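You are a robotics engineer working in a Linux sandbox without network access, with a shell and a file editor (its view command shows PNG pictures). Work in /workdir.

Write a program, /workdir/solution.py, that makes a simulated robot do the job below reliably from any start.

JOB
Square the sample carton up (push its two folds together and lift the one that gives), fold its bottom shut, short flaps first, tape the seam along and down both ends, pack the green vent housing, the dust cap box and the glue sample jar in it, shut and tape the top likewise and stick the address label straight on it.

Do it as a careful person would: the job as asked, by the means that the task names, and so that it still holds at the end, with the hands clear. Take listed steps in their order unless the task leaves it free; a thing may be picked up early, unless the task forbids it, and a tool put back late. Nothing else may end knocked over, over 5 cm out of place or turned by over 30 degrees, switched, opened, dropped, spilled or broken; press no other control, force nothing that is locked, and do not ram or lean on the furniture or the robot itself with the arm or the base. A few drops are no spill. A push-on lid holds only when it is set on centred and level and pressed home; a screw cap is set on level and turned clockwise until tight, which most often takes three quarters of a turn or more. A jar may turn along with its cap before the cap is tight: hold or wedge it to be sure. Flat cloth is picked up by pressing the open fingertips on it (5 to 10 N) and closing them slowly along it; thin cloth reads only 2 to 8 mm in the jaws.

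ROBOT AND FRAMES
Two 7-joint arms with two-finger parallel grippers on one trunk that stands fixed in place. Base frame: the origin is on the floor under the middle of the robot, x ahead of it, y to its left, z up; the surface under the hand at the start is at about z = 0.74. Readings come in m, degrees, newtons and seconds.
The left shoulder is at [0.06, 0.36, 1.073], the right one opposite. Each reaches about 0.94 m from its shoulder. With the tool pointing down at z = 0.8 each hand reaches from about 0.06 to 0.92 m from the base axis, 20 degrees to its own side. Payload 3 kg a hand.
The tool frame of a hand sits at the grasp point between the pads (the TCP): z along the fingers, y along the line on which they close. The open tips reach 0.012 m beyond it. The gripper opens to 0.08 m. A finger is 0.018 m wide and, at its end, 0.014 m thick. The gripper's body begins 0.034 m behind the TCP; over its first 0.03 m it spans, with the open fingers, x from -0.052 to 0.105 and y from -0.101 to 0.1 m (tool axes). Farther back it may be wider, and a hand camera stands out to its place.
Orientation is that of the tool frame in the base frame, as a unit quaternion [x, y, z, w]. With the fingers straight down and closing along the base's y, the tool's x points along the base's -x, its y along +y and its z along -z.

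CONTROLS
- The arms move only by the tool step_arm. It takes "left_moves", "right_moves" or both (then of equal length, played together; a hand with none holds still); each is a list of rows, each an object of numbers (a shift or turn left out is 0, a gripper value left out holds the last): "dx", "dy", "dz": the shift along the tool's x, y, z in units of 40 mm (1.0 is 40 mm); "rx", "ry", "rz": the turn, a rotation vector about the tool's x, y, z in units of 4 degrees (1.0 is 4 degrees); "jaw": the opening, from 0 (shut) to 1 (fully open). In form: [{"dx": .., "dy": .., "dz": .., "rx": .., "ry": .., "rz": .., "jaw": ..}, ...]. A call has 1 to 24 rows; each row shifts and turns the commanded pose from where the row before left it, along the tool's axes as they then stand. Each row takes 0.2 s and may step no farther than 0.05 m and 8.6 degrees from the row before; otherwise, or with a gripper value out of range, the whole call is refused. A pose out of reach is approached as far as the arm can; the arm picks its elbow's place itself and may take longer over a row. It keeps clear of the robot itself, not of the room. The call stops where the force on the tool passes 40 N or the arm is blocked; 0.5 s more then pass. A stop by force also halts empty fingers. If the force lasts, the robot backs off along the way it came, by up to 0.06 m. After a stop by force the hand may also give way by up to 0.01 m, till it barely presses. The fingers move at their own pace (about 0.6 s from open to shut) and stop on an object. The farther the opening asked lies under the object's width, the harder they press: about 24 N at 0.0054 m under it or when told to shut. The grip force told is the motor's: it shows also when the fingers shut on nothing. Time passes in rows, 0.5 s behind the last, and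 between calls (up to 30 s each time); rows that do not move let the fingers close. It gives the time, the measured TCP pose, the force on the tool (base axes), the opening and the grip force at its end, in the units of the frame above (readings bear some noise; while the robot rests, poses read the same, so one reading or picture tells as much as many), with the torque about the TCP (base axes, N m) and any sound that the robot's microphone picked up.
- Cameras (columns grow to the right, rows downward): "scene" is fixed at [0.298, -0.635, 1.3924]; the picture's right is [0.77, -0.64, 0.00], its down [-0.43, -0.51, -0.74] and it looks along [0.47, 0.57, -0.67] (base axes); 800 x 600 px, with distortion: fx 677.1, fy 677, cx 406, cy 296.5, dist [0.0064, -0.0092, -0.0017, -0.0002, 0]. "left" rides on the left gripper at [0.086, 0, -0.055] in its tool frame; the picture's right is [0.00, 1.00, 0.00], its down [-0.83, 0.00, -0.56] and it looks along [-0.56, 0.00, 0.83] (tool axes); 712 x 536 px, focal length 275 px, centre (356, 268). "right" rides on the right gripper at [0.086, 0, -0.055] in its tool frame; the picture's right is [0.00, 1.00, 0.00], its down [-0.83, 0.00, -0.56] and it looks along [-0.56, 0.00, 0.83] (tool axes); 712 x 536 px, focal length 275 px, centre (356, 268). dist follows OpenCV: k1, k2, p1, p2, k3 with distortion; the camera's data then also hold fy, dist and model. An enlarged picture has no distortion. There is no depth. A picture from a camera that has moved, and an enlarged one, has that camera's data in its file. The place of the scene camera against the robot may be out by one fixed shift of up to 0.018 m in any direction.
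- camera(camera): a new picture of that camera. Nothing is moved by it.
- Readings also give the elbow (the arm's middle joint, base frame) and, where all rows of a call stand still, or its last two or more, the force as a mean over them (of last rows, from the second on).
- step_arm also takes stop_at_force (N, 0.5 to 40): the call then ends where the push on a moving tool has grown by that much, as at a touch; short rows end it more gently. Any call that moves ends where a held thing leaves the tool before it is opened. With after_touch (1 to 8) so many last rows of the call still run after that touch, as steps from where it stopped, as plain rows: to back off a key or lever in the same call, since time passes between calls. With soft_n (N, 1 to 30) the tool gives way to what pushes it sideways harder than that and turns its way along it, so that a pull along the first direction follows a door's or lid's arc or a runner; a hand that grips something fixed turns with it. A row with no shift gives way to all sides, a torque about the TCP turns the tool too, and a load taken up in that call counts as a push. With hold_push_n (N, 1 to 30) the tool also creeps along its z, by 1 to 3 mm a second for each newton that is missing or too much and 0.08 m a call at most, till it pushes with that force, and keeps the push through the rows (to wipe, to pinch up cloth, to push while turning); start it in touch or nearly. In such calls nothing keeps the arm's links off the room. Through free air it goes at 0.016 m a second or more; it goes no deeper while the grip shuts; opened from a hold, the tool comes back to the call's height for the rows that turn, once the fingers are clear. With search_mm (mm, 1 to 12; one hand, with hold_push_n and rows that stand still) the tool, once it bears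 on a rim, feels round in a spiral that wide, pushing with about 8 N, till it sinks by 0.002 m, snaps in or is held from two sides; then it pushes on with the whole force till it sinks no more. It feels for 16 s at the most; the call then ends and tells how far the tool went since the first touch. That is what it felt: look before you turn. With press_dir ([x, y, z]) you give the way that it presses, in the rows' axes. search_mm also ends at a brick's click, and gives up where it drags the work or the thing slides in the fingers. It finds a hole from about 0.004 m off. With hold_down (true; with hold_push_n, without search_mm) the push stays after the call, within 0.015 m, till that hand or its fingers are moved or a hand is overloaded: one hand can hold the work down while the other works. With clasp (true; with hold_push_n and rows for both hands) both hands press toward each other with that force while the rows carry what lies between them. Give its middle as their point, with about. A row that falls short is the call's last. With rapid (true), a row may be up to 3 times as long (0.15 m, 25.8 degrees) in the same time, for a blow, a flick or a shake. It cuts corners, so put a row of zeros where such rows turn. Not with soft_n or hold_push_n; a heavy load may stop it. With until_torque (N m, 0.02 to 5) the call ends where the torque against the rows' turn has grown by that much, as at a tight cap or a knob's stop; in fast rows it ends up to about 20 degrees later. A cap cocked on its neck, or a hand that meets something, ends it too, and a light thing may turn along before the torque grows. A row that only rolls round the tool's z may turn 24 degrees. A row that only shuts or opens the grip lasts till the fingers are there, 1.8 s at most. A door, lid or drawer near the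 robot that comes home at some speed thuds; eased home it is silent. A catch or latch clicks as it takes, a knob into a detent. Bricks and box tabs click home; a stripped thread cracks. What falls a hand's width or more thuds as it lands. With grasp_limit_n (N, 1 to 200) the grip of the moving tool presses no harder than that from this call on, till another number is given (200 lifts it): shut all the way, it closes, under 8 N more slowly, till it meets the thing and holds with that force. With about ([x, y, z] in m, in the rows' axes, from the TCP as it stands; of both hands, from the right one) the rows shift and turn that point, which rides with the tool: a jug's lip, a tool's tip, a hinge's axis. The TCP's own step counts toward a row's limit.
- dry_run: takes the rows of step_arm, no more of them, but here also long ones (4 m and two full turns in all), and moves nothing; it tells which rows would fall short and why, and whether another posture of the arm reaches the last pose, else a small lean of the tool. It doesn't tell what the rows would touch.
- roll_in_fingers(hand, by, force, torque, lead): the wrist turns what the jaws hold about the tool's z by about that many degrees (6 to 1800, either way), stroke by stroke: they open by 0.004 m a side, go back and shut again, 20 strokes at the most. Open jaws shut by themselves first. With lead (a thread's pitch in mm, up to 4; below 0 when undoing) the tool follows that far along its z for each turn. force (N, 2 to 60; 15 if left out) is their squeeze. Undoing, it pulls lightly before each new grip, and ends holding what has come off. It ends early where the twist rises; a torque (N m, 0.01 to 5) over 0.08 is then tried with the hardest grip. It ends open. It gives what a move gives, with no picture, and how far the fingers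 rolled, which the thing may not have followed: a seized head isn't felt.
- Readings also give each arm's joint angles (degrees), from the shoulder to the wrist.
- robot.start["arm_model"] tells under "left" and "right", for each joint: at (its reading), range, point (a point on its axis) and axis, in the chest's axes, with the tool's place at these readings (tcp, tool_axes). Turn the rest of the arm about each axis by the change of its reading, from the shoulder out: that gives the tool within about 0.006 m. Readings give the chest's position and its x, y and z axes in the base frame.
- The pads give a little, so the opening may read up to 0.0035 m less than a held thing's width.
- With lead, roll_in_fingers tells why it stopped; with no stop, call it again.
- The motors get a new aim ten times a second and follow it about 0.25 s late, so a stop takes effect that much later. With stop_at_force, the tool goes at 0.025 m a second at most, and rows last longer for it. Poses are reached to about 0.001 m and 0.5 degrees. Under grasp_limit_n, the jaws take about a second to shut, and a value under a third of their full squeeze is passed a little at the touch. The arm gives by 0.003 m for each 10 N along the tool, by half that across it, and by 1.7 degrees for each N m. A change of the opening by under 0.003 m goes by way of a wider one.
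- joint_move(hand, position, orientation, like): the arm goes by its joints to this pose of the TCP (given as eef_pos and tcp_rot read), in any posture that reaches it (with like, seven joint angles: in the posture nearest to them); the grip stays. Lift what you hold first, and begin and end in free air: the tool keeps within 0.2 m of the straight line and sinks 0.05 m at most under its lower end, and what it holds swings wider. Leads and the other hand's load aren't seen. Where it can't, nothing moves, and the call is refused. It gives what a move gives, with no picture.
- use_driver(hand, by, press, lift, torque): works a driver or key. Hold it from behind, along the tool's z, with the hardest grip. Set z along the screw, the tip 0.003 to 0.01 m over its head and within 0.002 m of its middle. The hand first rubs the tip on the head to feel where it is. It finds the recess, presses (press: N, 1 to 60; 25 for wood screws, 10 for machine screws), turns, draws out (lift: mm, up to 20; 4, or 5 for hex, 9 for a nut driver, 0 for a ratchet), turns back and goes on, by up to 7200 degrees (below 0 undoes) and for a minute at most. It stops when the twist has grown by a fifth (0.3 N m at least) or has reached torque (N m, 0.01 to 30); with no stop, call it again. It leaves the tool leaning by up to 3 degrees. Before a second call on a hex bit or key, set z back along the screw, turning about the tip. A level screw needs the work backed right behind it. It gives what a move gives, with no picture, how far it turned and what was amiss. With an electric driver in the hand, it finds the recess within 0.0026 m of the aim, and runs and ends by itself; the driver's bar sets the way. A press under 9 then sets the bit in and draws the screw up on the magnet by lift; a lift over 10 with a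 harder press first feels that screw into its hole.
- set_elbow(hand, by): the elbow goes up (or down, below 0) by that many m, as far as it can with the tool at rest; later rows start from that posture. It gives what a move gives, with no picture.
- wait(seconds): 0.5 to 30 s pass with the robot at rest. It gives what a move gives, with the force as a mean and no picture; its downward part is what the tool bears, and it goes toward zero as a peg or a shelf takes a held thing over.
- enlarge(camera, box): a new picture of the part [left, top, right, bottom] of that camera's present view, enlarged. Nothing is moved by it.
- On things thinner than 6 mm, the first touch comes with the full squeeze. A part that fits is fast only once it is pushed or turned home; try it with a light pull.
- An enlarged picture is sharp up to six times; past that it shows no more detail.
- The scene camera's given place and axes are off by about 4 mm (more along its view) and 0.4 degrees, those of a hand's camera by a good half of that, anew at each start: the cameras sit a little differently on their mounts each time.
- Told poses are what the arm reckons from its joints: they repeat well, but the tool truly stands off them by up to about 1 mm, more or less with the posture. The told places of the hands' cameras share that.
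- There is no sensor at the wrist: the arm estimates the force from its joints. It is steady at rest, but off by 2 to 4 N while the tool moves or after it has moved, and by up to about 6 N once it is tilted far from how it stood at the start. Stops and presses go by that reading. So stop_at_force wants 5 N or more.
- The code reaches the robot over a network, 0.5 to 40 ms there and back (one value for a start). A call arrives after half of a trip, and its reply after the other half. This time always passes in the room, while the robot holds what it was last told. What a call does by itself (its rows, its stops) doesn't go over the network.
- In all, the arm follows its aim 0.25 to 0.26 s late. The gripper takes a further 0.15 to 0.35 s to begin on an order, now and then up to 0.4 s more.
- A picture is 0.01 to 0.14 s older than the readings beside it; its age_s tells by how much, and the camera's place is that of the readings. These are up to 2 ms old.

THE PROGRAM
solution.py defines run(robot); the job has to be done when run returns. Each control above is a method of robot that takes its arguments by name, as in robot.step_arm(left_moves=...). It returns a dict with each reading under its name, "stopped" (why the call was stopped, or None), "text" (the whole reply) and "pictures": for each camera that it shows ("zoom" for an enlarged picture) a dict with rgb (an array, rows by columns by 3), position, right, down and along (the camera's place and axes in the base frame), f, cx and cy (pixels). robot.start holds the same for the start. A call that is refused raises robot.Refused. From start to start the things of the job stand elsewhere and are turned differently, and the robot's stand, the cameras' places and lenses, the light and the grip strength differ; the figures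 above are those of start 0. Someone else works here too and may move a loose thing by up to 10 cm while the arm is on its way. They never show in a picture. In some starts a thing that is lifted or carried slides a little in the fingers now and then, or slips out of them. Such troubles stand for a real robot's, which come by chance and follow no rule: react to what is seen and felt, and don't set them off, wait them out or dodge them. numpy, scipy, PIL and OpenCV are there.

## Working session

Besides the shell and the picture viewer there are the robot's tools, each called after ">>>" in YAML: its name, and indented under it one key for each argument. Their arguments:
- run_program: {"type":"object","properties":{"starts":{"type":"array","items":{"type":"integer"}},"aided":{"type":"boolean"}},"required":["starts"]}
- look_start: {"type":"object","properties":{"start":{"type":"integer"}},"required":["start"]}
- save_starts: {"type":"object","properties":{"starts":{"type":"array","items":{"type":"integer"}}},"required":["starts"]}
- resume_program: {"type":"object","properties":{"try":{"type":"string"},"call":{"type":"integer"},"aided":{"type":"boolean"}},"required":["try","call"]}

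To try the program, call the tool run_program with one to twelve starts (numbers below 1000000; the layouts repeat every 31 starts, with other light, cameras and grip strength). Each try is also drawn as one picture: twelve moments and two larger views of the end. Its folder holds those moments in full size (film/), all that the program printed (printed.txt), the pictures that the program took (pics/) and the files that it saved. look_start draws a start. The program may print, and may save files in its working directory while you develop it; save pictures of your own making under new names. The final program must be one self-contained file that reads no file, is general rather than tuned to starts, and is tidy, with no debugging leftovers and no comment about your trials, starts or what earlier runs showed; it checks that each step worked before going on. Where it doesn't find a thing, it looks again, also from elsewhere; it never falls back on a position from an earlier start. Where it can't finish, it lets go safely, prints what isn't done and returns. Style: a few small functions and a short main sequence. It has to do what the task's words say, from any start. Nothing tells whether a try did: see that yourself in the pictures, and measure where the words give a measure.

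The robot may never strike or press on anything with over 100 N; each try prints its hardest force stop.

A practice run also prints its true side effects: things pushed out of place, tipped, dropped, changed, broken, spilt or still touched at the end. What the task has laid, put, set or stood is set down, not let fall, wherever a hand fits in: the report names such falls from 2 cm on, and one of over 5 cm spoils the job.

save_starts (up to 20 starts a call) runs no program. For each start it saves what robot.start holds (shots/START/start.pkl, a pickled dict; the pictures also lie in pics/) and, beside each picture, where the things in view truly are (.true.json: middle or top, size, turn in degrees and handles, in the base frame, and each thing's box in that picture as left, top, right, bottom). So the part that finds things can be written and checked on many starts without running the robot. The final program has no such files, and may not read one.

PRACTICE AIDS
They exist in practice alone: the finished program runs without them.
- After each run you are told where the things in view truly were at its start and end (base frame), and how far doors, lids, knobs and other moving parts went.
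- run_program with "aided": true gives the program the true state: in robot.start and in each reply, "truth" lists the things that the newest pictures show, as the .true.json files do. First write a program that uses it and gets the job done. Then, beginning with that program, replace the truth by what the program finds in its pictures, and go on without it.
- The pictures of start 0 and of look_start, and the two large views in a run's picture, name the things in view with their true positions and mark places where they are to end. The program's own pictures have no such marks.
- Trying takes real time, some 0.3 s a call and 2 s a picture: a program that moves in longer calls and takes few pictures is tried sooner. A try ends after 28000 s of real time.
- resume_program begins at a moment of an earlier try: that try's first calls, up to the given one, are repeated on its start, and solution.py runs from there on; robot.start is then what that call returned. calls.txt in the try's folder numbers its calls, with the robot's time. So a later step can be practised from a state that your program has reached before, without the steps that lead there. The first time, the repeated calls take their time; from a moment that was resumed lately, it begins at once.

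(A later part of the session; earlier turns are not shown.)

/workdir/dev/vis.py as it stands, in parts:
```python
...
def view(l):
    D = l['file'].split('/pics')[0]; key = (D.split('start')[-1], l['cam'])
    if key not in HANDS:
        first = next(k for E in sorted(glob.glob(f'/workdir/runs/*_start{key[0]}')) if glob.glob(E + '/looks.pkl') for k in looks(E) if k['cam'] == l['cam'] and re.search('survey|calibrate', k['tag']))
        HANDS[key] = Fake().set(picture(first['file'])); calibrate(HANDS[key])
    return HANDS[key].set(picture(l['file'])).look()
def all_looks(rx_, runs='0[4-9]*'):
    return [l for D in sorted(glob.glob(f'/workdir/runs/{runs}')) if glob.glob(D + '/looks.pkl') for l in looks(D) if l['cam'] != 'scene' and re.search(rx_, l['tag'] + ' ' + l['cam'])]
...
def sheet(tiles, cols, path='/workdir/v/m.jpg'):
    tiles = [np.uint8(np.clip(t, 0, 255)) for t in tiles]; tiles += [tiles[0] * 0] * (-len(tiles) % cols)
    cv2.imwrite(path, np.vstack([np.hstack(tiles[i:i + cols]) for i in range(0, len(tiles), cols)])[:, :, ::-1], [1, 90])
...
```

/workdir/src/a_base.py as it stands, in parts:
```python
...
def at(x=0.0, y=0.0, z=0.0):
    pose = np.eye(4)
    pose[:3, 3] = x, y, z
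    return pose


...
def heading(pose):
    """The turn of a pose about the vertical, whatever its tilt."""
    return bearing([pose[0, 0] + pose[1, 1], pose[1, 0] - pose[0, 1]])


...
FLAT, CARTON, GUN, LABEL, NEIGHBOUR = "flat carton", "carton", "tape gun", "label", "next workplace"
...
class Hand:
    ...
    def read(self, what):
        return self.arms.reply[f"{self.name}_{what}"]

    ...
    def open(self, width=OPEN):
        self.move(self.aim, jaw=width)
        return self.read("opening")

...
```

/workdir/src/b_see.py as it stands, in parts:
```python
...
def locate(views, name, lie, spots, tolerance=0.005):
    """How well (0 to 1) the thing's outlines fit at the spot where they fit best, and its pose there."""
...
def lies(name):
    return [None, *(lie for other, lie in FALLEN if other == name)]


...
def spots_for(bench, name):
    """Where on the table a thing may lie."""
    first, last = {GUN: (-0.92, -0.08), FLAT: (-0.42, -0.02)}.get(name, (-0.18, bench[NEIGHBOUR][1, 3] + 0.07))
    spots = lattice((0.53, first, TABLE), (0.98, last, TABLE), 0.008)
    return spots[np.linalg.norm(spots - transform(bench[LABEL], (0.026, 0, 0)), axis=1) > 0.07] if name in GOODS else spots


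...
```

>>> run_program:
  starts: [216,217,218,219,220,221,222,223,224,225]
  aided: true

```text
start 216: the program ran to its end; ended at 801 s after 368 calls; force stops 0; side effects: none; picture: runs/086_start216/film.png
truly, at the start (base frame, m): sample carton middle [0.716, -0.231, 0.742], turned -75.0 degrees; green vent housing middle [0.597, 0.045, 0.755], turned 101.0 degrees; sample carton inside top [0.673, -0.243, 0.823], turned -75.0 degrees; dust cap box middle [0.623, 0.172, 0.758], turned -31.0 degrees; glue sample jar middle [0.641, -0.059, 0.762], turned 84.0 degrees; address label middle [0.885, 0.101, 0.815], turned -79.0 degrees; sample carton left bottom flap middle [0.621, -0.215, 0.748], turned to 0.0 degrees (shut 90.0, open 0.0); sample carton front bottom flap middle [0.627, -0.255, 0.742], turned to 0.0 degrees (shut 90.0, open 0.0); sample carton left wall middle [0.705, -0.192, 0.748], turned to 2.0 degrees (shut 90.0, open 0.0); sample carton back bottom flap middle [0.668, -0.409, 0.751], turned to 0.0 degrees (shut 90.0, open 0.0); label feeder middle [0.91, 0.106, 0.777], turned -79.0 degrees; sample carton back wall middle [0.757, -0.386, 0.751], turned to 178.0 degrees (shut 90.0, open 0.0)
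truly, at the end (base frame, m): sample carton middle [0.617, -0.239, 0.792], turned 159.0 degrees; address label middle [0.634, -0.118, 0.845], turned -111.0 degrees; red tape gun middle [0.746, -0.636, 0.769], turned 4.0 degrees; sample carton front top flap middle [0.632, -0.201, 0.843], turned to 90.1 degrees (shut 90.0, open 0.0)
truly, parts that move: sample carton left bottom flap turns from 90 (shut) to 0 (open) degrees: 0 at the start, -7.9 to 144.7 on the way, 89.7 at the end; sample carton front bottom flap turns from 90 (shut) to 0 (open) degrees: 0 at the start, 0 to 90.3 on the way, 90 at the end; sample carton left wall turns from 90 (shut) to 0 (open) degrees: 2 at the start, 2 to 130.7 on the way, 89.6 at the end; sample carton back bottom flap turns from 90 (shut) to 0 (open) degrees: 0 at the start, 0 to 90.3 on the way, 90 at the end; sample carton back wall turns from 90 (shut) to 0 (open) degrees: 178 at the start, 49.3 to 178 on the way, 90.4 at the end; sample carton back top flap turns from 90 (shut) to 0 (open) degrees: 0 at the start, -86.9 to 90.3 on the way, 90.3 at the end; sample carton front top flap turns from 90 (shut) to 0 (open) degrees: 0 at the start, -87.1 to 90.3 on the way, 90.1 at the end; sample carton left top flap turns from 90 (shut) to 0 (open) degrees: 0 at the start, -8.2 to 151.4 on the way, 91.3 at the end
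Trouble: injected drop in row 0.

start 217: the program ran to its end; ended at 800 s after 362 calls; force stops 0; side effects: lab caps was dropped, not set down; dust cap box was let fall 14 cm into its place; picture: runs/086_start217/film.png
truly, at the start (base frame, m): sample carton middle [0.687, -0.116, 0.742], turned -81.0 degrees; green vent housing middle [0.735, 0.186, 0.755], turned 8.0 degrees; sample carton inside top [0.643, -0.123, 0.823], turned -81.0 degrees; dust cap box middle [0.666, 0.298, 0.758], turned 162.0 degrees; glue sample jar middle [0.674, 0.067, 0.762], turned 147.0 degrees; address label middle [0.888, 0.16, 0.815], turned -78.0 degrees; sample carton back bottom flap middle [0.621, -0.288, 0.751], turned to 0.0 degrees (shut 90.0, open 0.0); sample carton right bottom flap middle [0.631, -0.328, 0.745], turned to -0.0 degrees (shut 90.0, open 0.0); sample carton front bottom flap middle [0.596, -0.131, 0.742], turned to 0.0 degrees (shut 90.0, open 0.0); sample carton left bottom flap middle [0.594, -0.09, 0.748], turned to 0.0 degrees (shut 90.0, open 0.0); sample carton back wall middle [0.711, -0.274, 0.751], turned to 178.0 degrees (shut 90.0, open 0.0); sample carton right wall middle [0.718, -0.314, 0.745], turned to 2.0 degrees (shut 90.0, open 0.0); sample carton left wall middle [0.68, -0.077, 0.748], turned to 2.0 degrees (shut 90.0, open 0.0); sample carton back top flap middle [0.802, -0.26, 0.751], turned to 0.0 degrees (shut 90.0, open 0.0); sample carton right top flap middle [0.804, -0.3, 0.745], turned to -0.0 degrees (shut 90.0, open 0.0); sample carton front top flap middle [0.777, -0.102, 0.742], turned to 0.0 degrees (shut 90.0, open 0.0)
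truly, at the end (base frame, m): sample carton middle [0.612, -0.238, 0.792], turned 159.0 degrees; address label middle [0.64, -0.121, 0.845], turned -111.0 degrees; red tape gun middle [0.731, -0.52, 0.769], turned 10.0 degrees; sample carton front top flap middle [0.626, -0.2, 0.843], turned to 90.1 degrees (shut 90.0, open 0.0)
truly, parts that move: sample carton back bottom flap turns from 90 (shut) to 0 (open) degrees: 0 at the start, 0 to 90.3 on the way, 90 at the end; sample carton right bottom flap turns from 90 (shut) to 0 (open) degrees: -0 at the start, -7.6 to 146.3 on the way, 89.7 at the end; sample carton front bottom flap turns from 90 (shut) to 0 (open) degrees: 0 at the start, 0 to 90.3 on the way, 90 at the end; sample carton left bottom flap turns from 90 (shut) to 0 (open) degrees: 0 at the start, -8 to 146.7 on the way, 89.7 at the end; sample carton back wall turns from 90 (shut) to 0 (open) degrees: 178 at the start, 48.9 to 178 on the way, 90.5 at the end; sample carton right wall turns from 90 (shut) to 0 (open) degrees: 2 at the start, 2 to 131.1 on the way, 89.5 at the end; sample carton left wall turns from 90 (shut) to 0 (open) degrees: 2 at the start, 2 to 131.1 on the way, 89.5 at the end; sample carton back top flap turns from 90 (shut) to 0 (open) degrees: 0 at the start, -86 to 90.3 on the way, 90.3 at the end
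Trouble: injected drop in row 7.

start 218: the program ran to its end; ended at 858 s after 416 calls; force stops 0; side effects: lab caps was dropped, not set down; dust cap box was let fall 14 cm into its place; picture: runs/086_start218/film.png
truly, at the start (base frame, m): sample carton middle [0.685, -0.221, 0.742], turned -98.0 degrees; green vent housing middle [0.614, -0.007, 0.755], turned 123.0 degrees; sample carton inside top [0.641, -0.214, 0.823], turned -98.0 degrees; dust cap box middle [0.693, 0.135, 0.758], turned -78.0 degrees; glue sample jar middle [0.745, -0.044, 0.762], turned 81.0 degrees; address label middle [0.889, 0.071, 0.815], turned -102.0 degrees; sample carton front bottom flap middle [0.595, -0.208, 0.742], turned to 0.0 degrees (shut 90.0, open 0.0); sample carton left bottom flap middle [0.604, -0.169, 0.748], turned to 0.0 degrees (shut 90.0, open 0.0); sample carton back bottom flap middle [0.573, -0.366, 0.751], turned to 0.0 degrees (shut 90.0, open 0.0); sample carton left wall middle [0.691, -0.181, 0.748], turned to 2.0 degrees (shut 90.0, open 0.0); sample carton back wall middle [0.663, -0.379, 0.751], turned to 178.0 degrees (shut 90.0, open 0.0); sample carton left top flap middle [0.777, -0.193, 0.748], turned to 0.0 degrees (shut 90.0, open 0.0); sample carton front top flap middle [0.776, -0.233, 0.742], turned to 0.0 degrees (shut 90.0, open 0.0); sample carton back top flap middle [0.753, -0.392, 0.751], turned to 0.0 degrees (shut 90.0, open 0.0)
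truly, at the end (base frame, m): sample carton middle [0.619, -0.238, 0.792], turned 160.0 degrees; address label middle [0.64, -0.119, 0.845], turned -110.0 degrees; red tape gun middle [0.805, -0.624, 0.769], turned 16.0 degrees; sample carton front top flap middle [0.633, -0.2, 0.843], turned to 90.1 degrees (shut 90.0, open 0.0)
truly, parts that move: sample carton front bottom flap turns from 90 (shut) to 0 (open) degrees: 0 at the start, 0 to 90.3 on the way, 90 at the end; sample carton left bottom flap turns from 90 (shut) to 0 (open) degrees: 0 at the start, -7.6 to 147.4 on the way, 89.7 at the end; sample carton back bottom flap turns from 90 (shut) to 0 (open) degrees: 0 at the start, 0 to 90.3 on the way, 90 at the end; sample carton left wall turns from 90 (shut) to 0 (open) degrees: 2 at the start, 2 to 130.6 on the way, 89.6 at the end; sample carton back wall turns from 90 (shut) to 0 (open) degrees: 178 at the start, 49.4 to 178 on the way, 90.4 at the end; sample carton left top flap turns from 90 (shut) to 0 (open) degrees: 0 at the start, -8.1 to 149.5 on the way, 90.2 at the end; sample carton front top flap turns from 90 (shut) to 0 (open) degrees: 0 at the start, -86.8 to 90.3 on the way, 90.1 at the end; sample carton back top flap turns from 90 (shut) to 0 (open) degrees: 0 at the start, -87.1 to 90.3 on the way, 90.3 at the end
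Trouble: stopped in row 7 (left hand): the held thing left the tool; the commanded pose is now the measured one.
Trouble: stopped in row 7 (left hand): the held thing left the tool; the commanded pose is now the measured one.
Trouble: injected drop in row 4.

start 219: the program ran to its end; ended at 605 s after 302 calls; force stops 0; side effects: lab jar was dropped, not set down; glue sample jar was let fall 6 cm into its place; picture: runs/086_start219/film.png
truly, at the start (base frame, m): sample carton middle [0.677, -0.231, 0.742], turned -64.0 degrees; green vent housing middle [0.605, 0.016, 0.755], turned 62.0 degrees; sample carton inside top [0.637, -0.251, 0.823], turned -64.0 degrees; dust cap box middle [0.684, 0.141, 0.758], turned 8.0 degrees; glue sample jar middle [0.706, -0.003, 0.762], turned 80.0 degrees; address label middle [0.891, -0.01, 0.815], turned -57.0 degrees; sample carton front bottom flap middle [0.595, -0.272, 0.742], turned to 0.0 degrees (shut 90.0, open 0.0); sample carton left bottom flap middle [0.581, -0.234, 0.748], turned to 0.0 degrees (shut 90.0, open 0.0); sample carton back bottom flap middle [0.666, -0.415, 0.751], turned to 0.0 degrees (shut 90.0, open 0.0); sample carton left wall middle [0.659, -0.195, 0.748], turned to 2.0 degrees (shut 90.0, open 0.0); sample carton back wall middle [0.748, -0.374, 0.751], turned to 178.0 degrees (shut 90.0, open 0.0); sample carton left top flap middle [0.737, -0.156, 0.748], turned to 0.0 degrees (shut 90.0, open 0.0); sample carton front top flap middle [0.759, -0.191, 0.742], turned to 0.0 degrees (shut 90.0, open 0.0); sample carton back top flap middle [0.83, -0.334, 0.751], turned to 0.0 degrees (shut 90.0, open 0.0)
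truly, at the end (base frame, m): sample carton middle [0.62, -0.238, 0.792], turned 160.0 degrees; green vent housing middle [0.57, -0.148, 0.762], turned -102.0 degrees; sample carton inside top [0.649, -0.161, 0.748], turned 160.0 degrees; dust cap box middle [0.658, -0.14, 0.762], turned 70.0 degrees; glue sample jar middle [0.619, -0.208, 0.766], turned 159.0 degrees; address label middle [0.891, -0.01, 0.815], turned -57.0 degrees; sample carton front top flap middle [0.609, -0.267, 0.869], turned to -50.1 degrees (shut 90.0, open 0.0)
truly, parts that move: sample carton front bottom flap turns from 90 (shut) to 0 (open) degrees: 0 at the start, 0 to 90.3 on the way, 90.1 at the end; sample carton left bottom flap turns from 90 (shut) to 0 (open) degrees: 0 at the start, -7.9 to 142.7 on the way, 89.8 at the end; sample carton back bottom flap turns from 90 (shut) to 0 (open) degrees: 0 at the start, 0 to 90.3 on the way, 90 at the end; sample carton left wall turns from 90 (shut) to 0 (open) degrees: 2 at the start, 2 to 131.4 on the way, 88.9 at the end; sample carton back wall turns from 90 (shut) to 0 (open) degrees: 178 at the start, 48.6 to 178 on the way, 91.1 at the end; sample carton left top flap turns from 90 (shut) to 0 (open) degrees: 0 at the start, -7.5 to 0 on the way, -0.8 at the end; sample carton front top flap turns from 90 (shut) to 0 (open) degrees: 0 at the start, -86.7 to 1.2 on the way, -50.1 at the end; sample carton back top flap turns from 90 (shut) to 0 (open) degrees: 0 at the start, -86.5 to 1.9 on the way, -50.1 at the end
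Trouble: injected drop in row 1.
Trouble: a pose is out of reach.
Trouble: a pose is out of reach.
Trouble: a pose is out of reach.
Stopped: put in does not work. Not done: pack the goods, fold the top, tape the top, stick the label on.

start 220: the program ran to its end; ended at 870 s after 414 calls; force stops 0; side effects: none; picture: runs/086_start220/film.png
truly, at the start (base frame, m): sample carton middle [0.674, -0.219, 0.742], turned -83.0 degrees; green vent housing middle [0.757, -0.022, 0.755], turned -141.0 degrees; sample carton inside top [0.629, -0.224, 0.823], turned -83.0 degrees; dust cap box middle [0.732, 0.163, 0.758], turned -107.0 degrees; glue sample jar middle [0.613, 0.22, 0.762], turned 107.0 degrees; address label middle [0.915, 0.064, 0.815], turned -96.0 degrees; sample carton left bottom flap middle [0.582, -0.19, 0.748], turned to 0.0 degrees (shut 90.0, open 0.0); sample carton front bottom flap middle [0.583, -0.23, 0.742], turned to 0.0 degrees (shut 90.0, open 0.0); sample carton left wall middle [0.669, -0.179, 0.748], turned to 2.0 degrees (shut 90.0, open 0.0); sample carton back bottom flap middle [0.601, -0.389, 0.751], turned to 0.0 degrees (shut 90.0, open 0.0); sample carton right bottom flap middle [0.61, -0.428, 0.745], turned to -0.0 degrees (shut 90.0, open 0.0); sample carton back wall middle [0.692, -0.378, 0.751], turned to 178.0 degrees (shut 90.0, open 0.0); sample carton left top flap middle [0.756, -0.169, 0.748], turned to 0.0 degrees (shut 90.0, open 0.0); sample carton front top flap middle [0.764, -0.209, 0.742], turned to 0.0 degrees (shut 90.0, open 0.0); sample carton right wall middle [0.697, -0.418, 0.745], turned to 2.0 degrees (shut 90.0, open 0.0); sample carton back top flap middle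 [0.783, -0.368, 0.751], turned to 0.0 degrees (shut 90.0, open 0.0)
truly, at the end (base frame, m): sample carton middle [0.612, -0.237, 0.792], turned 158.0 degrees; address label middle [0.636, -0.119, 0.845], turned -110.0 degrees; sample carton front top flap middle [0.627, -0.2, 0.843], turned to 90.1 degrees (shut 90.0, open 0.0)
truly, parts that move: sample carton left bottom flap turns from 90 (shut) to 0 (open) degrees: 0 at the start, -8.1 to 145.7 on the way, 89.7 at the end; sample carton front bottom flap turns from 90 (shut) to 0 (open) degrees: 0 at the start, 0 to 90.3 on the way, 90 at the end; sample carton left wall turns from 90 (shut) to 0 (open) degrees: 2 at the start, 2 to 131.9 on the way, 89.6 at the end; sample carton back bottom flap turns from 90 (shut) to 0 (open) degrees: 0 at the start, 0 to 90.3 on the way, 90 at the end; sample carton right bottom flap turns from 90 (shut) to 0 (open) degrees: -0 at the start, -7.8 to 147.7 on the way, 89.7 at the end; sample carton back wall turns from 90 (shut) to 0 (open) degrees: 178 at the start, 48.1 to 178 on the way, 90.4 at the end; sample carton left top flap turns from 90 (shut) to 0 (open) degrees: 0 at the start, -7.9 to 149.6 on the way, 90.2 at the end; sample carton front top flap turns from 90 (shut) to 0 (open) degrees: 0 at the start, -87.7 to 90.3 on the way, 90.1 at the end
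Trouble: injected drop in row 1.
Trouble: a pose is out of reach.

start 221: the program ran to its end; ended at 842 s after 421 calls; force stops 0; side effects: lab jar was dropped, not set down; glue sample jar was let fall 13 cm into its place; picture: runs/086_start221/film.png
truly, at the start (base frame, m): sample carton middle [0.73, -0.19, 0.742], turned -90.0 degrees; green vent housing middle [0.619, 0.158, 0.755], turned 58.0 degrees; sample carton inside top [0.685, -0.19, 0.823], turned -90.0 degrees; dust cap box middle [0.758, 0.193, 0.758], turned -18.0 degrees; glue sample jar middle [0.719, -0.031, 0.762], turned -55.0 degrees; address label middle [0.86, 0.06, 0.815], turned -90.0 degrees; sample carton front bottom flap middle [0.639, -0.19, 0.742], turned to 0.0 degrees (shut 90.0, open 0.0); sample carton left bottom flap middle [0.643, -0.15, 0.748], turned to 0.0 degrees (shut 90.0, open 0.0); sample carton back bottom flap middle [0.639, -0.35, 0.751], turned to 0.0 degrees (shut 90.0, open 0.0); sample carton right bottom flap middle [0.642, -0.39, 0.745], turned to -0.0 degrees (shut 90.0, open 0.0); sample carton left wall middle [0.73, -0.15, 0.748], turned to 2.0 degrees (shut 90.0, open 0.0); sample carton back wall middle [0.73, -0.35, 0.751], turned to 178.0 degrees (shut 90.0, open 0.0); sample carton right wall middle [0.73, -0.391, 0.745], turned to 2.0 degrees (shut 90.0, open 0.0); sample carton left top flap middle [0.817, -0.15, 0.748], turned to 0.0 degrees (shut 90.0, open 0.0); sample carton front top flap middle [0.821, -0.19, 0.742], turned to 0.0 degrees (shut 90.0, open 0.0); sample carton back top flap middle [0.821, -0.35, 0.751], turned to 0.0 degrees (shut 90.0, open 0.0)
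truly, at the end (base frame, m): sample carton middle [0.617, -0.237, 0.792], turned 159.0 degrees; green vent housing middle [0.556, -0.145, 0.762], turned -103.0 degrees; sample carton inside top [0.645, -0.161, 0.748], turned 159.0 degrees; dust cap box middle [0.659, -0.14, 0.762], turned -109.0 degrees; glue sample jar middle [0.601, -0.151, 0.785], turned 111.0 degrees; address label middle [0.86, 0.06, 0.815], turned -90.0 degrees; sample carton front top flap middle [0.606, -0.267, 0.869], turned to -50.7 degrees (shut 90.0, open 0.0); red tape gun middle [0.759, -0.611, 0.769], turned 11.0 degrees
truly, parts that move: sample carton front bottom flap turns from 90 (shut) to 0 (open) degrees: 0 at the start, 0 to 90.3 on the way, 90.1 at the end; sample carton left bottom flap turns from 90 (shut) to 0 (open) degrees: 0 at the start, -7.7 to 143.6 on the way, 89.8 at the end; sample carton back bottom flap turns from 90 (shut) to 0 (open) degrees: 0 at the start, 0 to 90.3 on the way, 90 at the end; sample carton right bottom flap turns from 90 (shut) to 0 (open) degrees: -0 at the start, -7.9 to 149.1 on the way, 89.8 at the end; sample carton left wall turns from 90 (shut) to 0 (open) degrees: 2 at the start, 2 to 131.1 on the way, 88 at the end; sample carton back wall turns from 90 (shut) to 0 (open) degrees: 178 at the start, 48.9 to 178 on the way, 92 at the end; sample carton right wall turns from 90 (shut) to 0 (open) degrees: 2 at the start, 2 to 131.1 on the way, 88 at the end; sample carton left top flap turns from 90 (shut) to 0 (open) degrees: 0 at the start, -7.5 to 0 on the way, -1.1 at the end
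Trouble: the tape gun is not in the fingers.
Trouble: stopped in row 18 (right hand): the held thing left the tool; the commanded pose is now the measured one.
Trouble: stopped in row 11 (left hand): the held thing left the tool; the commanded pose is now the measured one.
Trouble: stopped in row 7 (left hand): the held thing left the tool; the commanded pose is now the measured one.
Trouble: injected drop in row 8.
Trouble: a pose is out of reach.
Trouble: a pose is out of reach.
Trouble: a pose is out of reach.
Stopped: put in does not work. Not done: pack the goods, fold the top, tape the top, stick the label on.

start 222: the program ran to its end; ended at 722 s after 433 calls; force stops 0; side effects: none; picture: runs/086_start222/film.png
truly, at the start (base frame, m): sample carton middle [0.682, -0.164, 0.742], turned -91.0 degrees; green vent housing middle [0.62, 0.231, 0.755], turned -77.0 degrees; sample carton inside top [0.637, -0.163, 0.823], turned -91.0 degrees; dust cap box middle [0.634, 0.074, 0.758], turned -125.0 degrees; glue sample jar middle [0.737, 0.013, 0.762], turned 121.0 degrees; address label middle [0.867, 0.176, 0.815], turned -101.0 degrees; sample carton back bottom flap middle [0.587, -0.322, 0.751], turned to 0.0 degrees (shut 90.0, open 0.0); sample carton front bottom flap middle [0.591, -0.162, 0.742], turned to 0.0 degrees (shut 90.0, open 0.0); sample carton left bottom flap middle [0.595, -0.122, 0.748], turned to 0.0 degrees (shut 90.0, open 0.0); sample carton right bottom flap middle [0.59, -0.362, 0.745], turned to -0.0 degrees (shut 90.0, open 0.0); sample carton back wall middle [0.678, -0.324, 0.751], turned to 178.0 degrees (shut 90.0, open 0.0); sample carton left wall middle [0.683, -0.124, 0.748], turned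 to 2.0 degrees (shut 90.0, open 0.0); label feeder middle [0.892, 0.172, 0.777], turned -101.0 degrees; sample carton right wall middle [0.677, -0.364, 0.745], turned to 2.0 degrees (shut 90.0, open 0.0); sample carton back top flap middle [0.77, -0.326, 0.751], turned to 0.0 degrees (shut 90.0, open 0.0); sample carton front top flap middle [0.773, -0.166, 0.742], turned to 0.0 degrees (shut 90.0, open 0.0)
truly, at the end (base frame, m): sample carton middle [0.616, -0.235, 0.871], turned -19.0 degrees; green vent housing middle [0.62, 0.231, 0.755], turned -77.0 degrees; dust cap box middle [0.676, 0.352, 0.758], turned -60.0 degrees; glue sample jar middle [0.58, 0.353, 0.762], turned -155.0 degrees; address label middle [0.867, 0.176, 0.815], turned -101.0 degrees; sample carton front bottom flap middle [0.627, -0.204, 0.946], turned to 53.3 degrees (shut 90.0, open 0.0); sample carton front top flap middle [0.616, -0.234, 0.78], turned to 0.8 degrees (shut 90.0, open 0.0); sample carton right bottom flap middle [0.723, -0.184, 0.919], turned to 88.8 degrees (shut 90.0, open 0.0)
truly, parts that move: sample carton back bottom flap turns from 90 (shut) to 0 (open) degrees: 0 at the start, 0 to 90.3 on the way, 53.3 at the end; sample carton front bottom flap turns from 90 (shut) to 0 (open) degrees: 0 at the start, 0 to 90.3 on the way, 53.3 at the end; sample carton left bottom flap turns from 90 (shut) to 0 (open) degrees: 0 at the start, -7.9 to 146 on the way, 88.8 at the end; sample carton right bottom flap turns from 90 (shut) to 0 (open) degrees: -0 at the start, -7.6 to 146 on the way, 88.8 at the end; sample carton back wall turns from 90 (shut) to 0 (open) degrees: 178 at the start, 49.3 to 178 on the way, 92.3 at the end; sample carton left wall turns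 from 90 (shut) to 0 (open) degrees: 2 at the start, 2 to 130.7 on the way, 87.7 at the end; sample carton right wall turns from 90 (shut) to 0 (open) degrees: 2 at the start, 2 to 130.7 on the way, 87.7 at the end; sample carton back top flap turns from 90 (shut) to 0 (open) degrees: 0 at the start, -0.1 to 2 on the way, 1.2 at the end
Trouble: the tape gun is not in the fingers.
Trouble: the tape gun is not to be seen.
Trouble: the tape gun is not to be seen.
Trouble: the tape gun is not to be seen.
Trouble: put gun back does not work.
Trouble: the tape gun is not in the fingers.
Trouble: the tape gun is not to be seen.
Trouble: the tape gun is not to be seen.
Trouble: the tape gun is not to be seen.
Trouble: put gun back does not work.
Trouble: the tape gun is not in the fingers.
Trouble: the tape gun is not to be seen.
Trouble: the tape gun is not to be seen.
Trouble: the tape gun is not to be seen.
Trouble: put gun back does not work.
Trouble: the tape gun is not in the fingers.
Trouble: the tape gun is not to be seen.
Trouble: the tape gun is not to be seen.
Trouble: the tape gun is not to be seen.
Trouble: put gun back does not work.
Stopped: tape seam does not work. Not done: tape the bottom, turn the carton over, pack the goods, fold the top, tape the top, stick the label on.

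start 223: the program ran to its end; ended at 837 s after 387 calls; force stops 0; side effects: none; picture: runs/086_start223/film.png
truly, at the start (base frame, m): sample carton middle [0.73, -0.19, 0.742], turned -90.0 degrees; green vent housing middle [0.613, 0.167, 0.755], turned -53.0 degrees; sample carton inside top [0.685, -0.19, 0.823], turned -90.0 degrees; dust cap box middle [0.622, 0.051, 0.758], turned 28.0 degrees; glue sample jar middle [0.728, 0.115, 0.762], turned -151.0 degrees; address label middle [0.86, 0.06, 0.815], turned -90.0 degrees; sample carton back bottom flap middle [0.639, -0.35, 0.751], turned to 0.0 degrees (shut 90.0, open 0.0); sample carton front bottom flap middle [0.639, -0.19, 0.742], turned to 0.0 degrees (shut 90.0, open 0.0); sample carton right bottom flap middle [0.642, -0.39, 0.745], turned to -0.0 degrees (shut 90.0, open 0.0); sample carton left bottom flap middle [0.643, -0.15, 0.748], turned to 0.0 degrees (shut 90.0, open 0.0); sample carton back wall middle [0.73, -0.35, 0.751], turned to 178.0 degrees (shut 90.0, open 0.0); sample carton right wall middle [0.73, -0.391, 0.745], turned to 2.0 degrees (shut 90.0, open 0.0); sample carton left wall middle [0.73, -0.15, 0.748], turned to 2.0 degrees (shut 90.0, open 0.0); sample carton back top flap middle [0.821, -0.35, 0.751], turned to 0.0 degrees (shut 90.0, open 0.0); sample carton front top flap middle [0.821, -0.19, 0.742], turned to 0.0 degrees (shut 90.0, open 0.0); sample carton right top flap middle [0.817, -0.39, 0.745], turned to -0.0 degrees (shut 90.0, open 0.0)
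truly, at the end (base frame, m): sample carton middle [0.611, -0.241, 0.792], turned 158.0 degrees; address label middle [0.635, -0.124, 0.845], turned -112.0 degrees; red tape gun middle [0.762, -0.614, 0.769], turned 10.0 degrees; sample carton front top flap middle [0.626, -0.204, 0.843], turned to 90.2 degrees (shut 90.0, open 0.0)
truly, parts that move: sample carton back bottom flap turns from 90 (shut) to 0 (open) degrees: 0 at the start, -1.4 to 90.3 on the way, 90 at the end; sample carton front bottom flap turns from 90 (shut) to 0 (open) degrees: 0 at the start, -1.5 to 90.3 on the way, 90 at the end; sample carton right bottom flap turns from 90 (shut) to 0 (open) degrees: -0 at the start, -8 to 146.6 on the way, 89.7 at the end; sample carton left bottom flap turns from 90 (shut) to 0 (open) degrees: 0 at the start, -7.8 to 148.2 on the way, 89.7 at the end; sample carton back wall turns from 90 (shut) to 0 (open) degrees: 178 at the start, 48.8 to 178 on the way, 90.9 at the end; sample carton right wall turns from 90 (shut) to 0 (open) degrees: 2 at the start, 2 to 131.2 on the way, 89.1 at the end; sample carton left wall turns from 90 (shut) to 0 (open) degrees: 2 at the start, 2 to 131.2 on the way, 89.1 at the end; sample carton back top flap turns from 90 (shut) to 0 (open) degrees: 0 at the start, -92.5 to 90.3 on the way, 90.3 at the end
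Trouble: injected drop in row 4.
Trouble: could not grasp the glue jar in the carton.

start 224: the program ran to its end; ended at 822 s after 371 calls; force stops 0; side effects: lab caps was dropped, not set down; dust cap box was let fall 14 cm into its place; picture: runs/086_start224/film.png
truly, at the start (base frame, m): sample carton middle [0.657, -0.166, 0.742], turned -80.0 degrees; green vent housing middle [0.616, 0.043, 0.755], turned -82.0 degrees; sample carton inside top [0.614, -0.173, 0.823], turned -80.0 degrees; dust cap box middle [0.704, 0.152, 0.758], turned 12.0 degrees; glue sample jar middle [0.753, 0.03, 0.762], turned 27.0 degrees; address label middle [0.907, 0.106, 0.815], turned -121.0 degrees; sample carton front bottom flap middle [0.567, -0.182, 0.742], turned to 0.0 degrees (shut 90.0, open 0.0); sample carton left bottom flap middle [0.564, -0.141, 0.748], turned to 0.0 degrees (shut 90.0, open 0.0); sample carton back bottom flap middle [0.595, -0.339, 0.751], turned to 0.0 degrees (shut 90.0, open 0.0); sample carton left wall middle [0.65, -0.126, 0.748], turned to 2.0 degrees (shut 90.0, open 0.0); sample carton right bottom flap middle [0.606, -0.378, 0.745], turned to -0.0 degrees (shut 90.0, open 0.0); sample carton back wall middle [0.685, -0.323, 0.751], turned to 178.0 degrees (shut 90.0, open 0.0); sample carton right wall middle [0.692, -0.363, 0.745], turned to 2.0 degrees (shut 90.0, open 0.0); sample carton left top flap middle [0.737, -0.111, 0.748], turned to 0.0 degrees (shut 90.0, open 0.0); sample carton front top flap middle [0.747, -0.15, 0.742], turned to 0.0 degrees (shut 90.0, open 0.0); sample carton back top flap middle [0.775, -0.307, 0.751], turned to 0.0 degrees (shut 90.0, open 0.0)
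truly, at the end (base frame, m): sample carton middle [0.614, -0.236, 0.792], turned 159.0 degrees; address label middle [0.634, -0.12, 0.845], turned -110.0 degrees; red tape gun middle [0.754, -0.524, 0.769], turned 23.0 degrees; sample carton front top flap middle [0.628, -0.198, 0.843], turned to 90.2 degrees (shut 90.0, open 0.0)
truly, parts that move: sample carton front bottom flap turns from 90 (shut) to 0 (open) degrees: 0 at the start, 0 to 90.3 on the way, 90 at the end; sample carton left bottom flap turns from 90 (shut) to 0 (open) degrees: 0 at the start, -7.6 to 146.3 on the way, 89.7 at the end; sample carton back bottom flap turns from 90 (shut) to 0 (open) degrees: 0 at the start, 0 to 90.3 on the way, 90 at the end; sample carton left wall turns from 90 (shut) to 0 (open) degrees: 2 at the start, 2 to 132.1 on the way, 89.7 at the end; sample carton right bottom flap turns from 90 (shut) to 0 (open) degrees: -0 at the start, -8 to 146.5 on the way, 89.7 at the end; sample carton back wall turns from 90 (shut) to 0 (open) degrees: 178 at the start, 47.9 to 178 on the way, 90.3 at the end; sample carton right wall turns from 90 (shut) to 0 (open) degrees: 2 at the start, 2 to 132.1 on the way, 89.7 at the end; sample carton left top flap turns from 90 (shut) to 0 (open) degrees: 0 at the start, -7.8 to 149.4 on the way, 90.1 at the end
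Trouble: injected drop in row 7.

start 225: the program ran to its end; ended at 606 s after 302 calls; force stops 0; side effects: lab jar was dropped, not set down; glue sample jar was let fall 11 cm into its place; picture: runs/086_start225/film.png
truly, at the start (base frame, m): sample carton middle [0.709, -0.164, 0.742], turned -74.0 degrees; green vent housing middle [0.631, 0.029, 0.755], turned -174.0 degrees; sample carton inside top [0.666, -0.176, 0.823], turned -74.0 degrees; dust cap box middle [0.643, 0.22, 0.758], turned 141.0 degrees; glue sample jar middle [0.779, 0.025, 0.762], turned 28.0 degrees; address label middle [0.766, 0.184, 0.815], turned -101.0 degrees; sample carton left bottom flap middle [0.614, -0.149, 0.748], turned to 0.0 degrees (shut 90.0, open 0.0); sample carton front bottom flap middle [0.621, -0.189, 0.742], turned to 0.0 degrees (shut 90.0, open 0.0); label feeder middle [0.792, 0.179, 0.777], turned -101.0 degrees; sample carton back bottom flap middle [0.664, -0.343, 0.751], turned to 0.0 degrees (shut 90.0, open 0.0); sample carton left wall middle [0.698, -0.125, 0.748], turned to 2.0 degrees (shut 90.0, open 0.0); sample carton right bottom flap middle [0.678, -0.38, 0.745], turned to -0.0 degrees (shut 90.0, open 0.0); sample carton back wall middle [0.752, -0.318, 0.751], turned to 178.0 degrees (shut 90.0, open 0.0); sample carton left top flap middle [0.782, -0.102, 0.748], turned to 0.0 degrees (shut 90.0, open 0.0)
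truly, at the end (base frame, m): sample carton middle [0.624, -0.232, 0.792], turned 162.0 degrees; green vent housing middle [0.564, -0.141, 0.762], turned -97.0 degrees; sample carton inside top [0.649, -0.154, 0.748], turned 162.0 degrees; dust cap box middle [0.668, -0.133, 0.762], turned -110.0 degrees; glue sample jar middle [0.621, -0.111, 0.783], turned -85.0 degrees; address label middle [0.766, 0.184, 0.815], turned -101.0 degrees; sample carton front top flap middle [0.614, -0.262, 0.869], turned to -50.3 degrees (shut 90.0, open 0.0); red tape gun middle [0.829, -0.577, 0.769], turned -3.0 degrees
truly, parts that move: sample carton left bottom flap turns from 90 (shut) to 0 (open) degrees: 0 at the start, -7.7 to 142.9 on the way, 89.8 at the end; sample carton front bottom flap turns from 90 (shut) to 0 (open) degrees: 0 at the start, 0 to 90.3 on the way, 90 at the end; sample carton back bottom flap turns from 90 (shut) to 0 (open) degrees: 0 at the start, 0 to 90.3 on the way, 90 at the end; sample carton left wall turns from 90 (shut) to 0 (open) degrees: 2 at the start, 2 to 131.1 on the way, 89.2 at the end; sample carton right bottom flap turns from 90 (shut) to 0 (open) degrees: -0 at the start, -7.7 to 146.9 on the way, 89.8 at the end; sample carton back wall turns from 90 (shut) to 0 (open) degrees: 178 at the start, 48.9 to 178 on the way, 90.8 at the end; sample carton left top flap turns from 90 (shut) to 0 (open) degrees: 0 at the start, -7.7 to 0 on the way, -1.1 at the end; sample carton right wall turns from 90 (shut) to 0 (open) degrees: 2 at the start, 2 to 131.1 on the way, 89.2 at the end
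Trouble: injected drop in row 5.
Trouble: stopped in row 3 (left hand): the held thing left the tool; the commanded pose is now the measured one.
Trouble: a pose is out of reach.
Trouble: a pose is out of reach.
Stopped: put in does not work. Not done: pack the goods, fold the top, tape the top, stick the label on.
```

```bash
cd /workdir && f() { D=runs/086_start$1 Q='s/zzz//' ./lg $2 $3 | sed 's/; the commanded.*//; s/ q([^)]*)//; s/ | .* g\[/ g[/; s/ | .*//' | cut -c1-200 | grep -v "rise\|open \|JOINT"; }; n=$(grep -m1 -B1 TROUBLE runs/086_start222/log.txt | head -1 | grep -o "^#[0-9]*" | tr -d '#'); f 222 $((n-6)) $((n+22)); for s in 216 217 218 219 220 221 223 224 225; do echo == $s; sed -n '/DROPS/,/== fold the top/p' runs/086_start$s/log.txt | grep "DROPS\|FALLEN\|  inside\|INSIDE\|grip<move_inside\|out of reach," | grep -v "rise<" | sed 's/ q(.*//; s/approached as far as the arm can//' | head -7 | cut -c1-190; done
```

```text
#91 212s travel R[743,-572,822] e0,-1,1 F-1,1,0 g[769,-538,769 30 0]
   see tape gun 0.73 at 795,-512,31 err 0,2,1
#93 214s take_gun R[743,-571,805] e0,0,-1 F0,0,0 o55.1 g[769,-538,769 30 0]
#94 216s lower_to R[742,-571,771] e-1,0,0 F-1,0,2 o55.1 g[769,-538,769 30 0]
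#95 218s grip R[743,-571,770] e0,0,-1 F-2,2,0 o22.0 g[768,-536,769 31 0]
#96 219s take_gun R[743,-571,820] e0,0,-1 F0,1,-4 o22.0 g[768,-536,818 31 1]
   ! 97 straighten_gun stopped in row 23 (right hand): the held thing left the tool
#97 224s straighten_gun R[718,-378,1056] e0,0,0 F-2,1,-1 o0.0
   TROUBLE the tape gun is not in the fingers
#102 232s travel L[518,520,1068] e-2,0,8 F-1,1,1 g[968,-291,767 -96 176]
#104 239s travel R[520,-558,1058] e0,2,-2 F0,2,0 o20.0
#105 242s travel L[590,-46,1195] e0,-1,-1 F-1,0,1 R[591,-272,1196] e1,0,0 F0,1,0 q(8,-10,-3,114,14,68,-64)
   see carton 0.68 off 0,-1,0.4
   see carton 0.59 off 0,-1,0.2
#108 247s travel L[522,521,1057] e2,1,-3 F-1,1,0
#109 249s travel R[521,-560,1060] e1,0,0 F-1,2,0
#110 250s travel R[731,-585,1016] e-1,0,1 F-1,1,0 g[968,-291,767 -96 176]
#112 252s travel R[731,-425,1015] e-1,0,-1 F0,0,0 g[968,-291,767 -96 176]
#114 256s travel R[844,-280,1010] e0,1,1 F-2,-1,0 g[968,-291,767 -96 176]
#116 258s travel R[795,-295,1009] e0,1,0 F2,0,0 g[968,-291,767 -96 176]
   FALLEN tape gun False None at 795,-511,740,31 true 968,-291,767,-96 tilt 176
   TROUBLE the tape gun is not to be seen
== 216
   DROPS glue jar {'over': [10]}
   FALLEN glue jar False None at 748,277,740,30 true 636,-173,802,-119 tilt 0
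   inside glue jar at 644,-175,746,3 true 636,-173,802,-119 tilt 0 rel -14,-4
#243 524s grip<move_inside L[644,-175,796] e-2,0,0 F-2,-1,3 o44.4
   inside glue jar at 622,-207,746,15 true 622,-208,766,-113 tilt 0 rel -52,5
== 217
   DROPS dust cap box {'over': [7]}
   FALLEN dust cap box True None at 639,-168,740,-111 true 639,-166,762,-110 tilt 0
#220 490s grip<move_inside L[626,-199,788] e-2,0,1 F1,-1,4 o48.3
   inside dust cap box at 658,-140,746,-111 true 660,-139,762,-111 tilt 0 rel 24,-5
   inside glue jar at 624,-205,746,11 true 626,-204,766,-94 tilt 0 rel -49,4
== 218
   DROPS dust cap box {'over': [4]}
   FALLEN dust cap box False None at 692,135,740,-78 true 644,-195,779,-111 tilt 154
   inside dust cap box at 648,-189,746,69 true 644,-195,779,-111 tilt 154 rel -27,-13
#273 552s grip<move_inside L[638,-211,779] e-1,0,0 F2,-2,1 o49.3
   inside dust cap box at 652,-160,746,69 true 650,-160,762,-111 tilt 180 rel 2,-6
   inside glue jar at 629,-218,746,-7 true 623,-209,800,-170 tilt 15 rel -60,-5
== 219
   DROPS glue jar {'over': [11]}
   FALLEN glue jar True on its side at 616,-174,734,-168 true 619,-208,766,159 tilt 87
   ! 255 put_in<pack left hand out of reach, : row 4 (row 4: the arm is stretched; short by 0.011 m and 8.0 degrees)
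   FALLEN glue jar True on its side at 620,-194,734,164 true 619,-208,766,159 tilt 87
   ! 272 put_in<pack left hand out of reach, : row 3 (row 3: the arm is stretched; short by 0.01 m and 6.0 degrees)
   FALLEN glue jar True on its side at 619,-194,734,163 true 619,-208,766,159 tilt 87
   ! 290 put_in<pack left hand out of reach, : row 3 (row 3: the arm is stretched; short by 0.01 m and 6.0 degrees)
== 220
   DROPS glue jar {'over': [11]}
   FALLEN glue jar False None at 613,220,740,4 true 602,-201,766,-26 tilt 87
   inside glue jar at 603,-199,740,-108 true 602,-201,766,-26 tilt 87 rel -51,26
   ! 254 lower_to<move_inside left hand out of reach, : row 16 (row 16: the arm is stretched; short by 0.005 m and 0.0 degrees)
   FALLEN glue jar False None at 603,-199,740,-108 true 602,-201,766,-27 tilt 87
   inside glue jar at 607,-195,746,-4 true 602,-201,766,-27 tilt 87 rel -45,24
#275 572s grip<move_inside L[606,-194,782] e-1,0,0 F1,-2,4 o42.5
== 221
   DROPS glue jar {'over': [8]}
   FALLEN glue jar True None at 592,-151,740,13 true 601,-151,785,111 tilt 44
   ! 375 put_in<pack left hand out of reach, : row 4 (row 4: the arm is stretched; short by 0.01 m and 7.0 degrees)
   FALLEN glue jar True None at 593,-150,740,-2 true 601,-151,785,111 tilt 44
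   ! 392 put_in<pack left hand out of reach, : row 4 (row 4: the arm is stretched; short by 0.01 m and 7.0 degrees)
   FALLEN glue jar True None at 592,-150,740,1 true 601,-151,785,111 tilt 44
   ! 409 put_in<pack left hand out of reach, : row 3 (row 3: the arm is stretched; short by 0.006 m and 4.0 degrees)
== 223
   DROPS glue jar {'over': [4]}
   FALLEN glue jar False None at 728,115,740,1 true 650,-130,802,67 tilt 0
   inside glue jar at 657,-129,746,6 true 650,-130,802,67 tilt 0 rel 33,0
#240 519s grip<move_inside L[653,-139,836] e-1,0,0 F2,-1,2 o0.0
   FALLEN glue jar False None at 657,-129,746,6 true 659,-113,802,73 tilt 0
   inside glue jar at 670,-98,746,-5 true 659,-113,802,73 tilt 0 rel 67,-2
#262 554s grip<move_inside L[668,-107,830] e0,0,-1 F2,0,7 o45.8
== 224
   DROPS dust cap box {'over': [7]}
   FALLEN dust cap box True upturned at 651,-173,740,71 true 642,-166,762,71 tilt 0
#229 510s grip<move_inside L[638,-204,774] e-1,0,1 F-2,2,2 o50.2
   inside dust cap box at 656,-136,746,74 true 657,-135,762,75 tilt 0 rel 27,-3
   inside glue jar at 624,-203,746,-9 true 625,-203,766,-172 tilt 0 rel -47,5
== 225
   DROPS glue jar {'over': [5]}
   FALLEN glue jar False None at 581,302,740,90 true 645,-143,802,-119 tilt 0
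   inside glue jar at 648,-130,746,-8 true 645,-143,802,-119 tilt 0 rel 29,8
   ! 255 grip<move_inside stopped in row 3 (left hand): the held thing left the tool; the commanded pose is now the measured one
#255 543s grip<move_inside L[645,-141,838] e0,0,0 F2,0,4 o0.0
   FALLEN glue jar True None at 611,-106,740,11 true 621,-111,783,-85 tilt 50
   ! 272 put_in<pack left hand out of reach, : row 3 (row 3: the arm is stretched; short by 0.004 m and 2.0 degrees)
```

```bash
cd /workdir && python3 - <<'E'
exec(open('/workdir/dev/vis.py').read())
ls=all_looks('look_at<find_fallen','086_start222')[:4]
b={NEIGHBOUR:at(0,.3,0)}
vs=[view(l) for l in ls]
for v in vs:
    print([(lie,round(float(s),2),p[:2,3].round(3).tolist(),round(heading(p))) for lie in lies(GUN) for s,p in [locate([v],GUN,lie,spots_for(b,GUN))]])
sheet([cv2.resize(v.rgb,(534,402)) for v in vs[1:3]],2)
E
```

```text
[(None, 0.23, [0.911, -0.325], -161), ('upturned', 0.29, [0.983, -0.388], -70), ('on its side', 0.38, [0.942, -0.454], 28)]
[(None, 0.38, [0.976, -0.205], 70), ('upturned', 0.49, [0.956, -0.331], -93), ('on its side', 0.36, [0.894, -0.315], -122)]
[(None, 0.33, [0.957, -0.316], -115), ('upturned', 0.72, [0.956, -0.32], -94), ('on its side', 0.32, [0.918, -0.334], -117)]
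[(None, 0.21, [0.983, -0.166], 68), ('upturned', 0.32, [0.955, -0.33], -94), ('on its side', 0.34, [0.904, -0.355], -48)]
```

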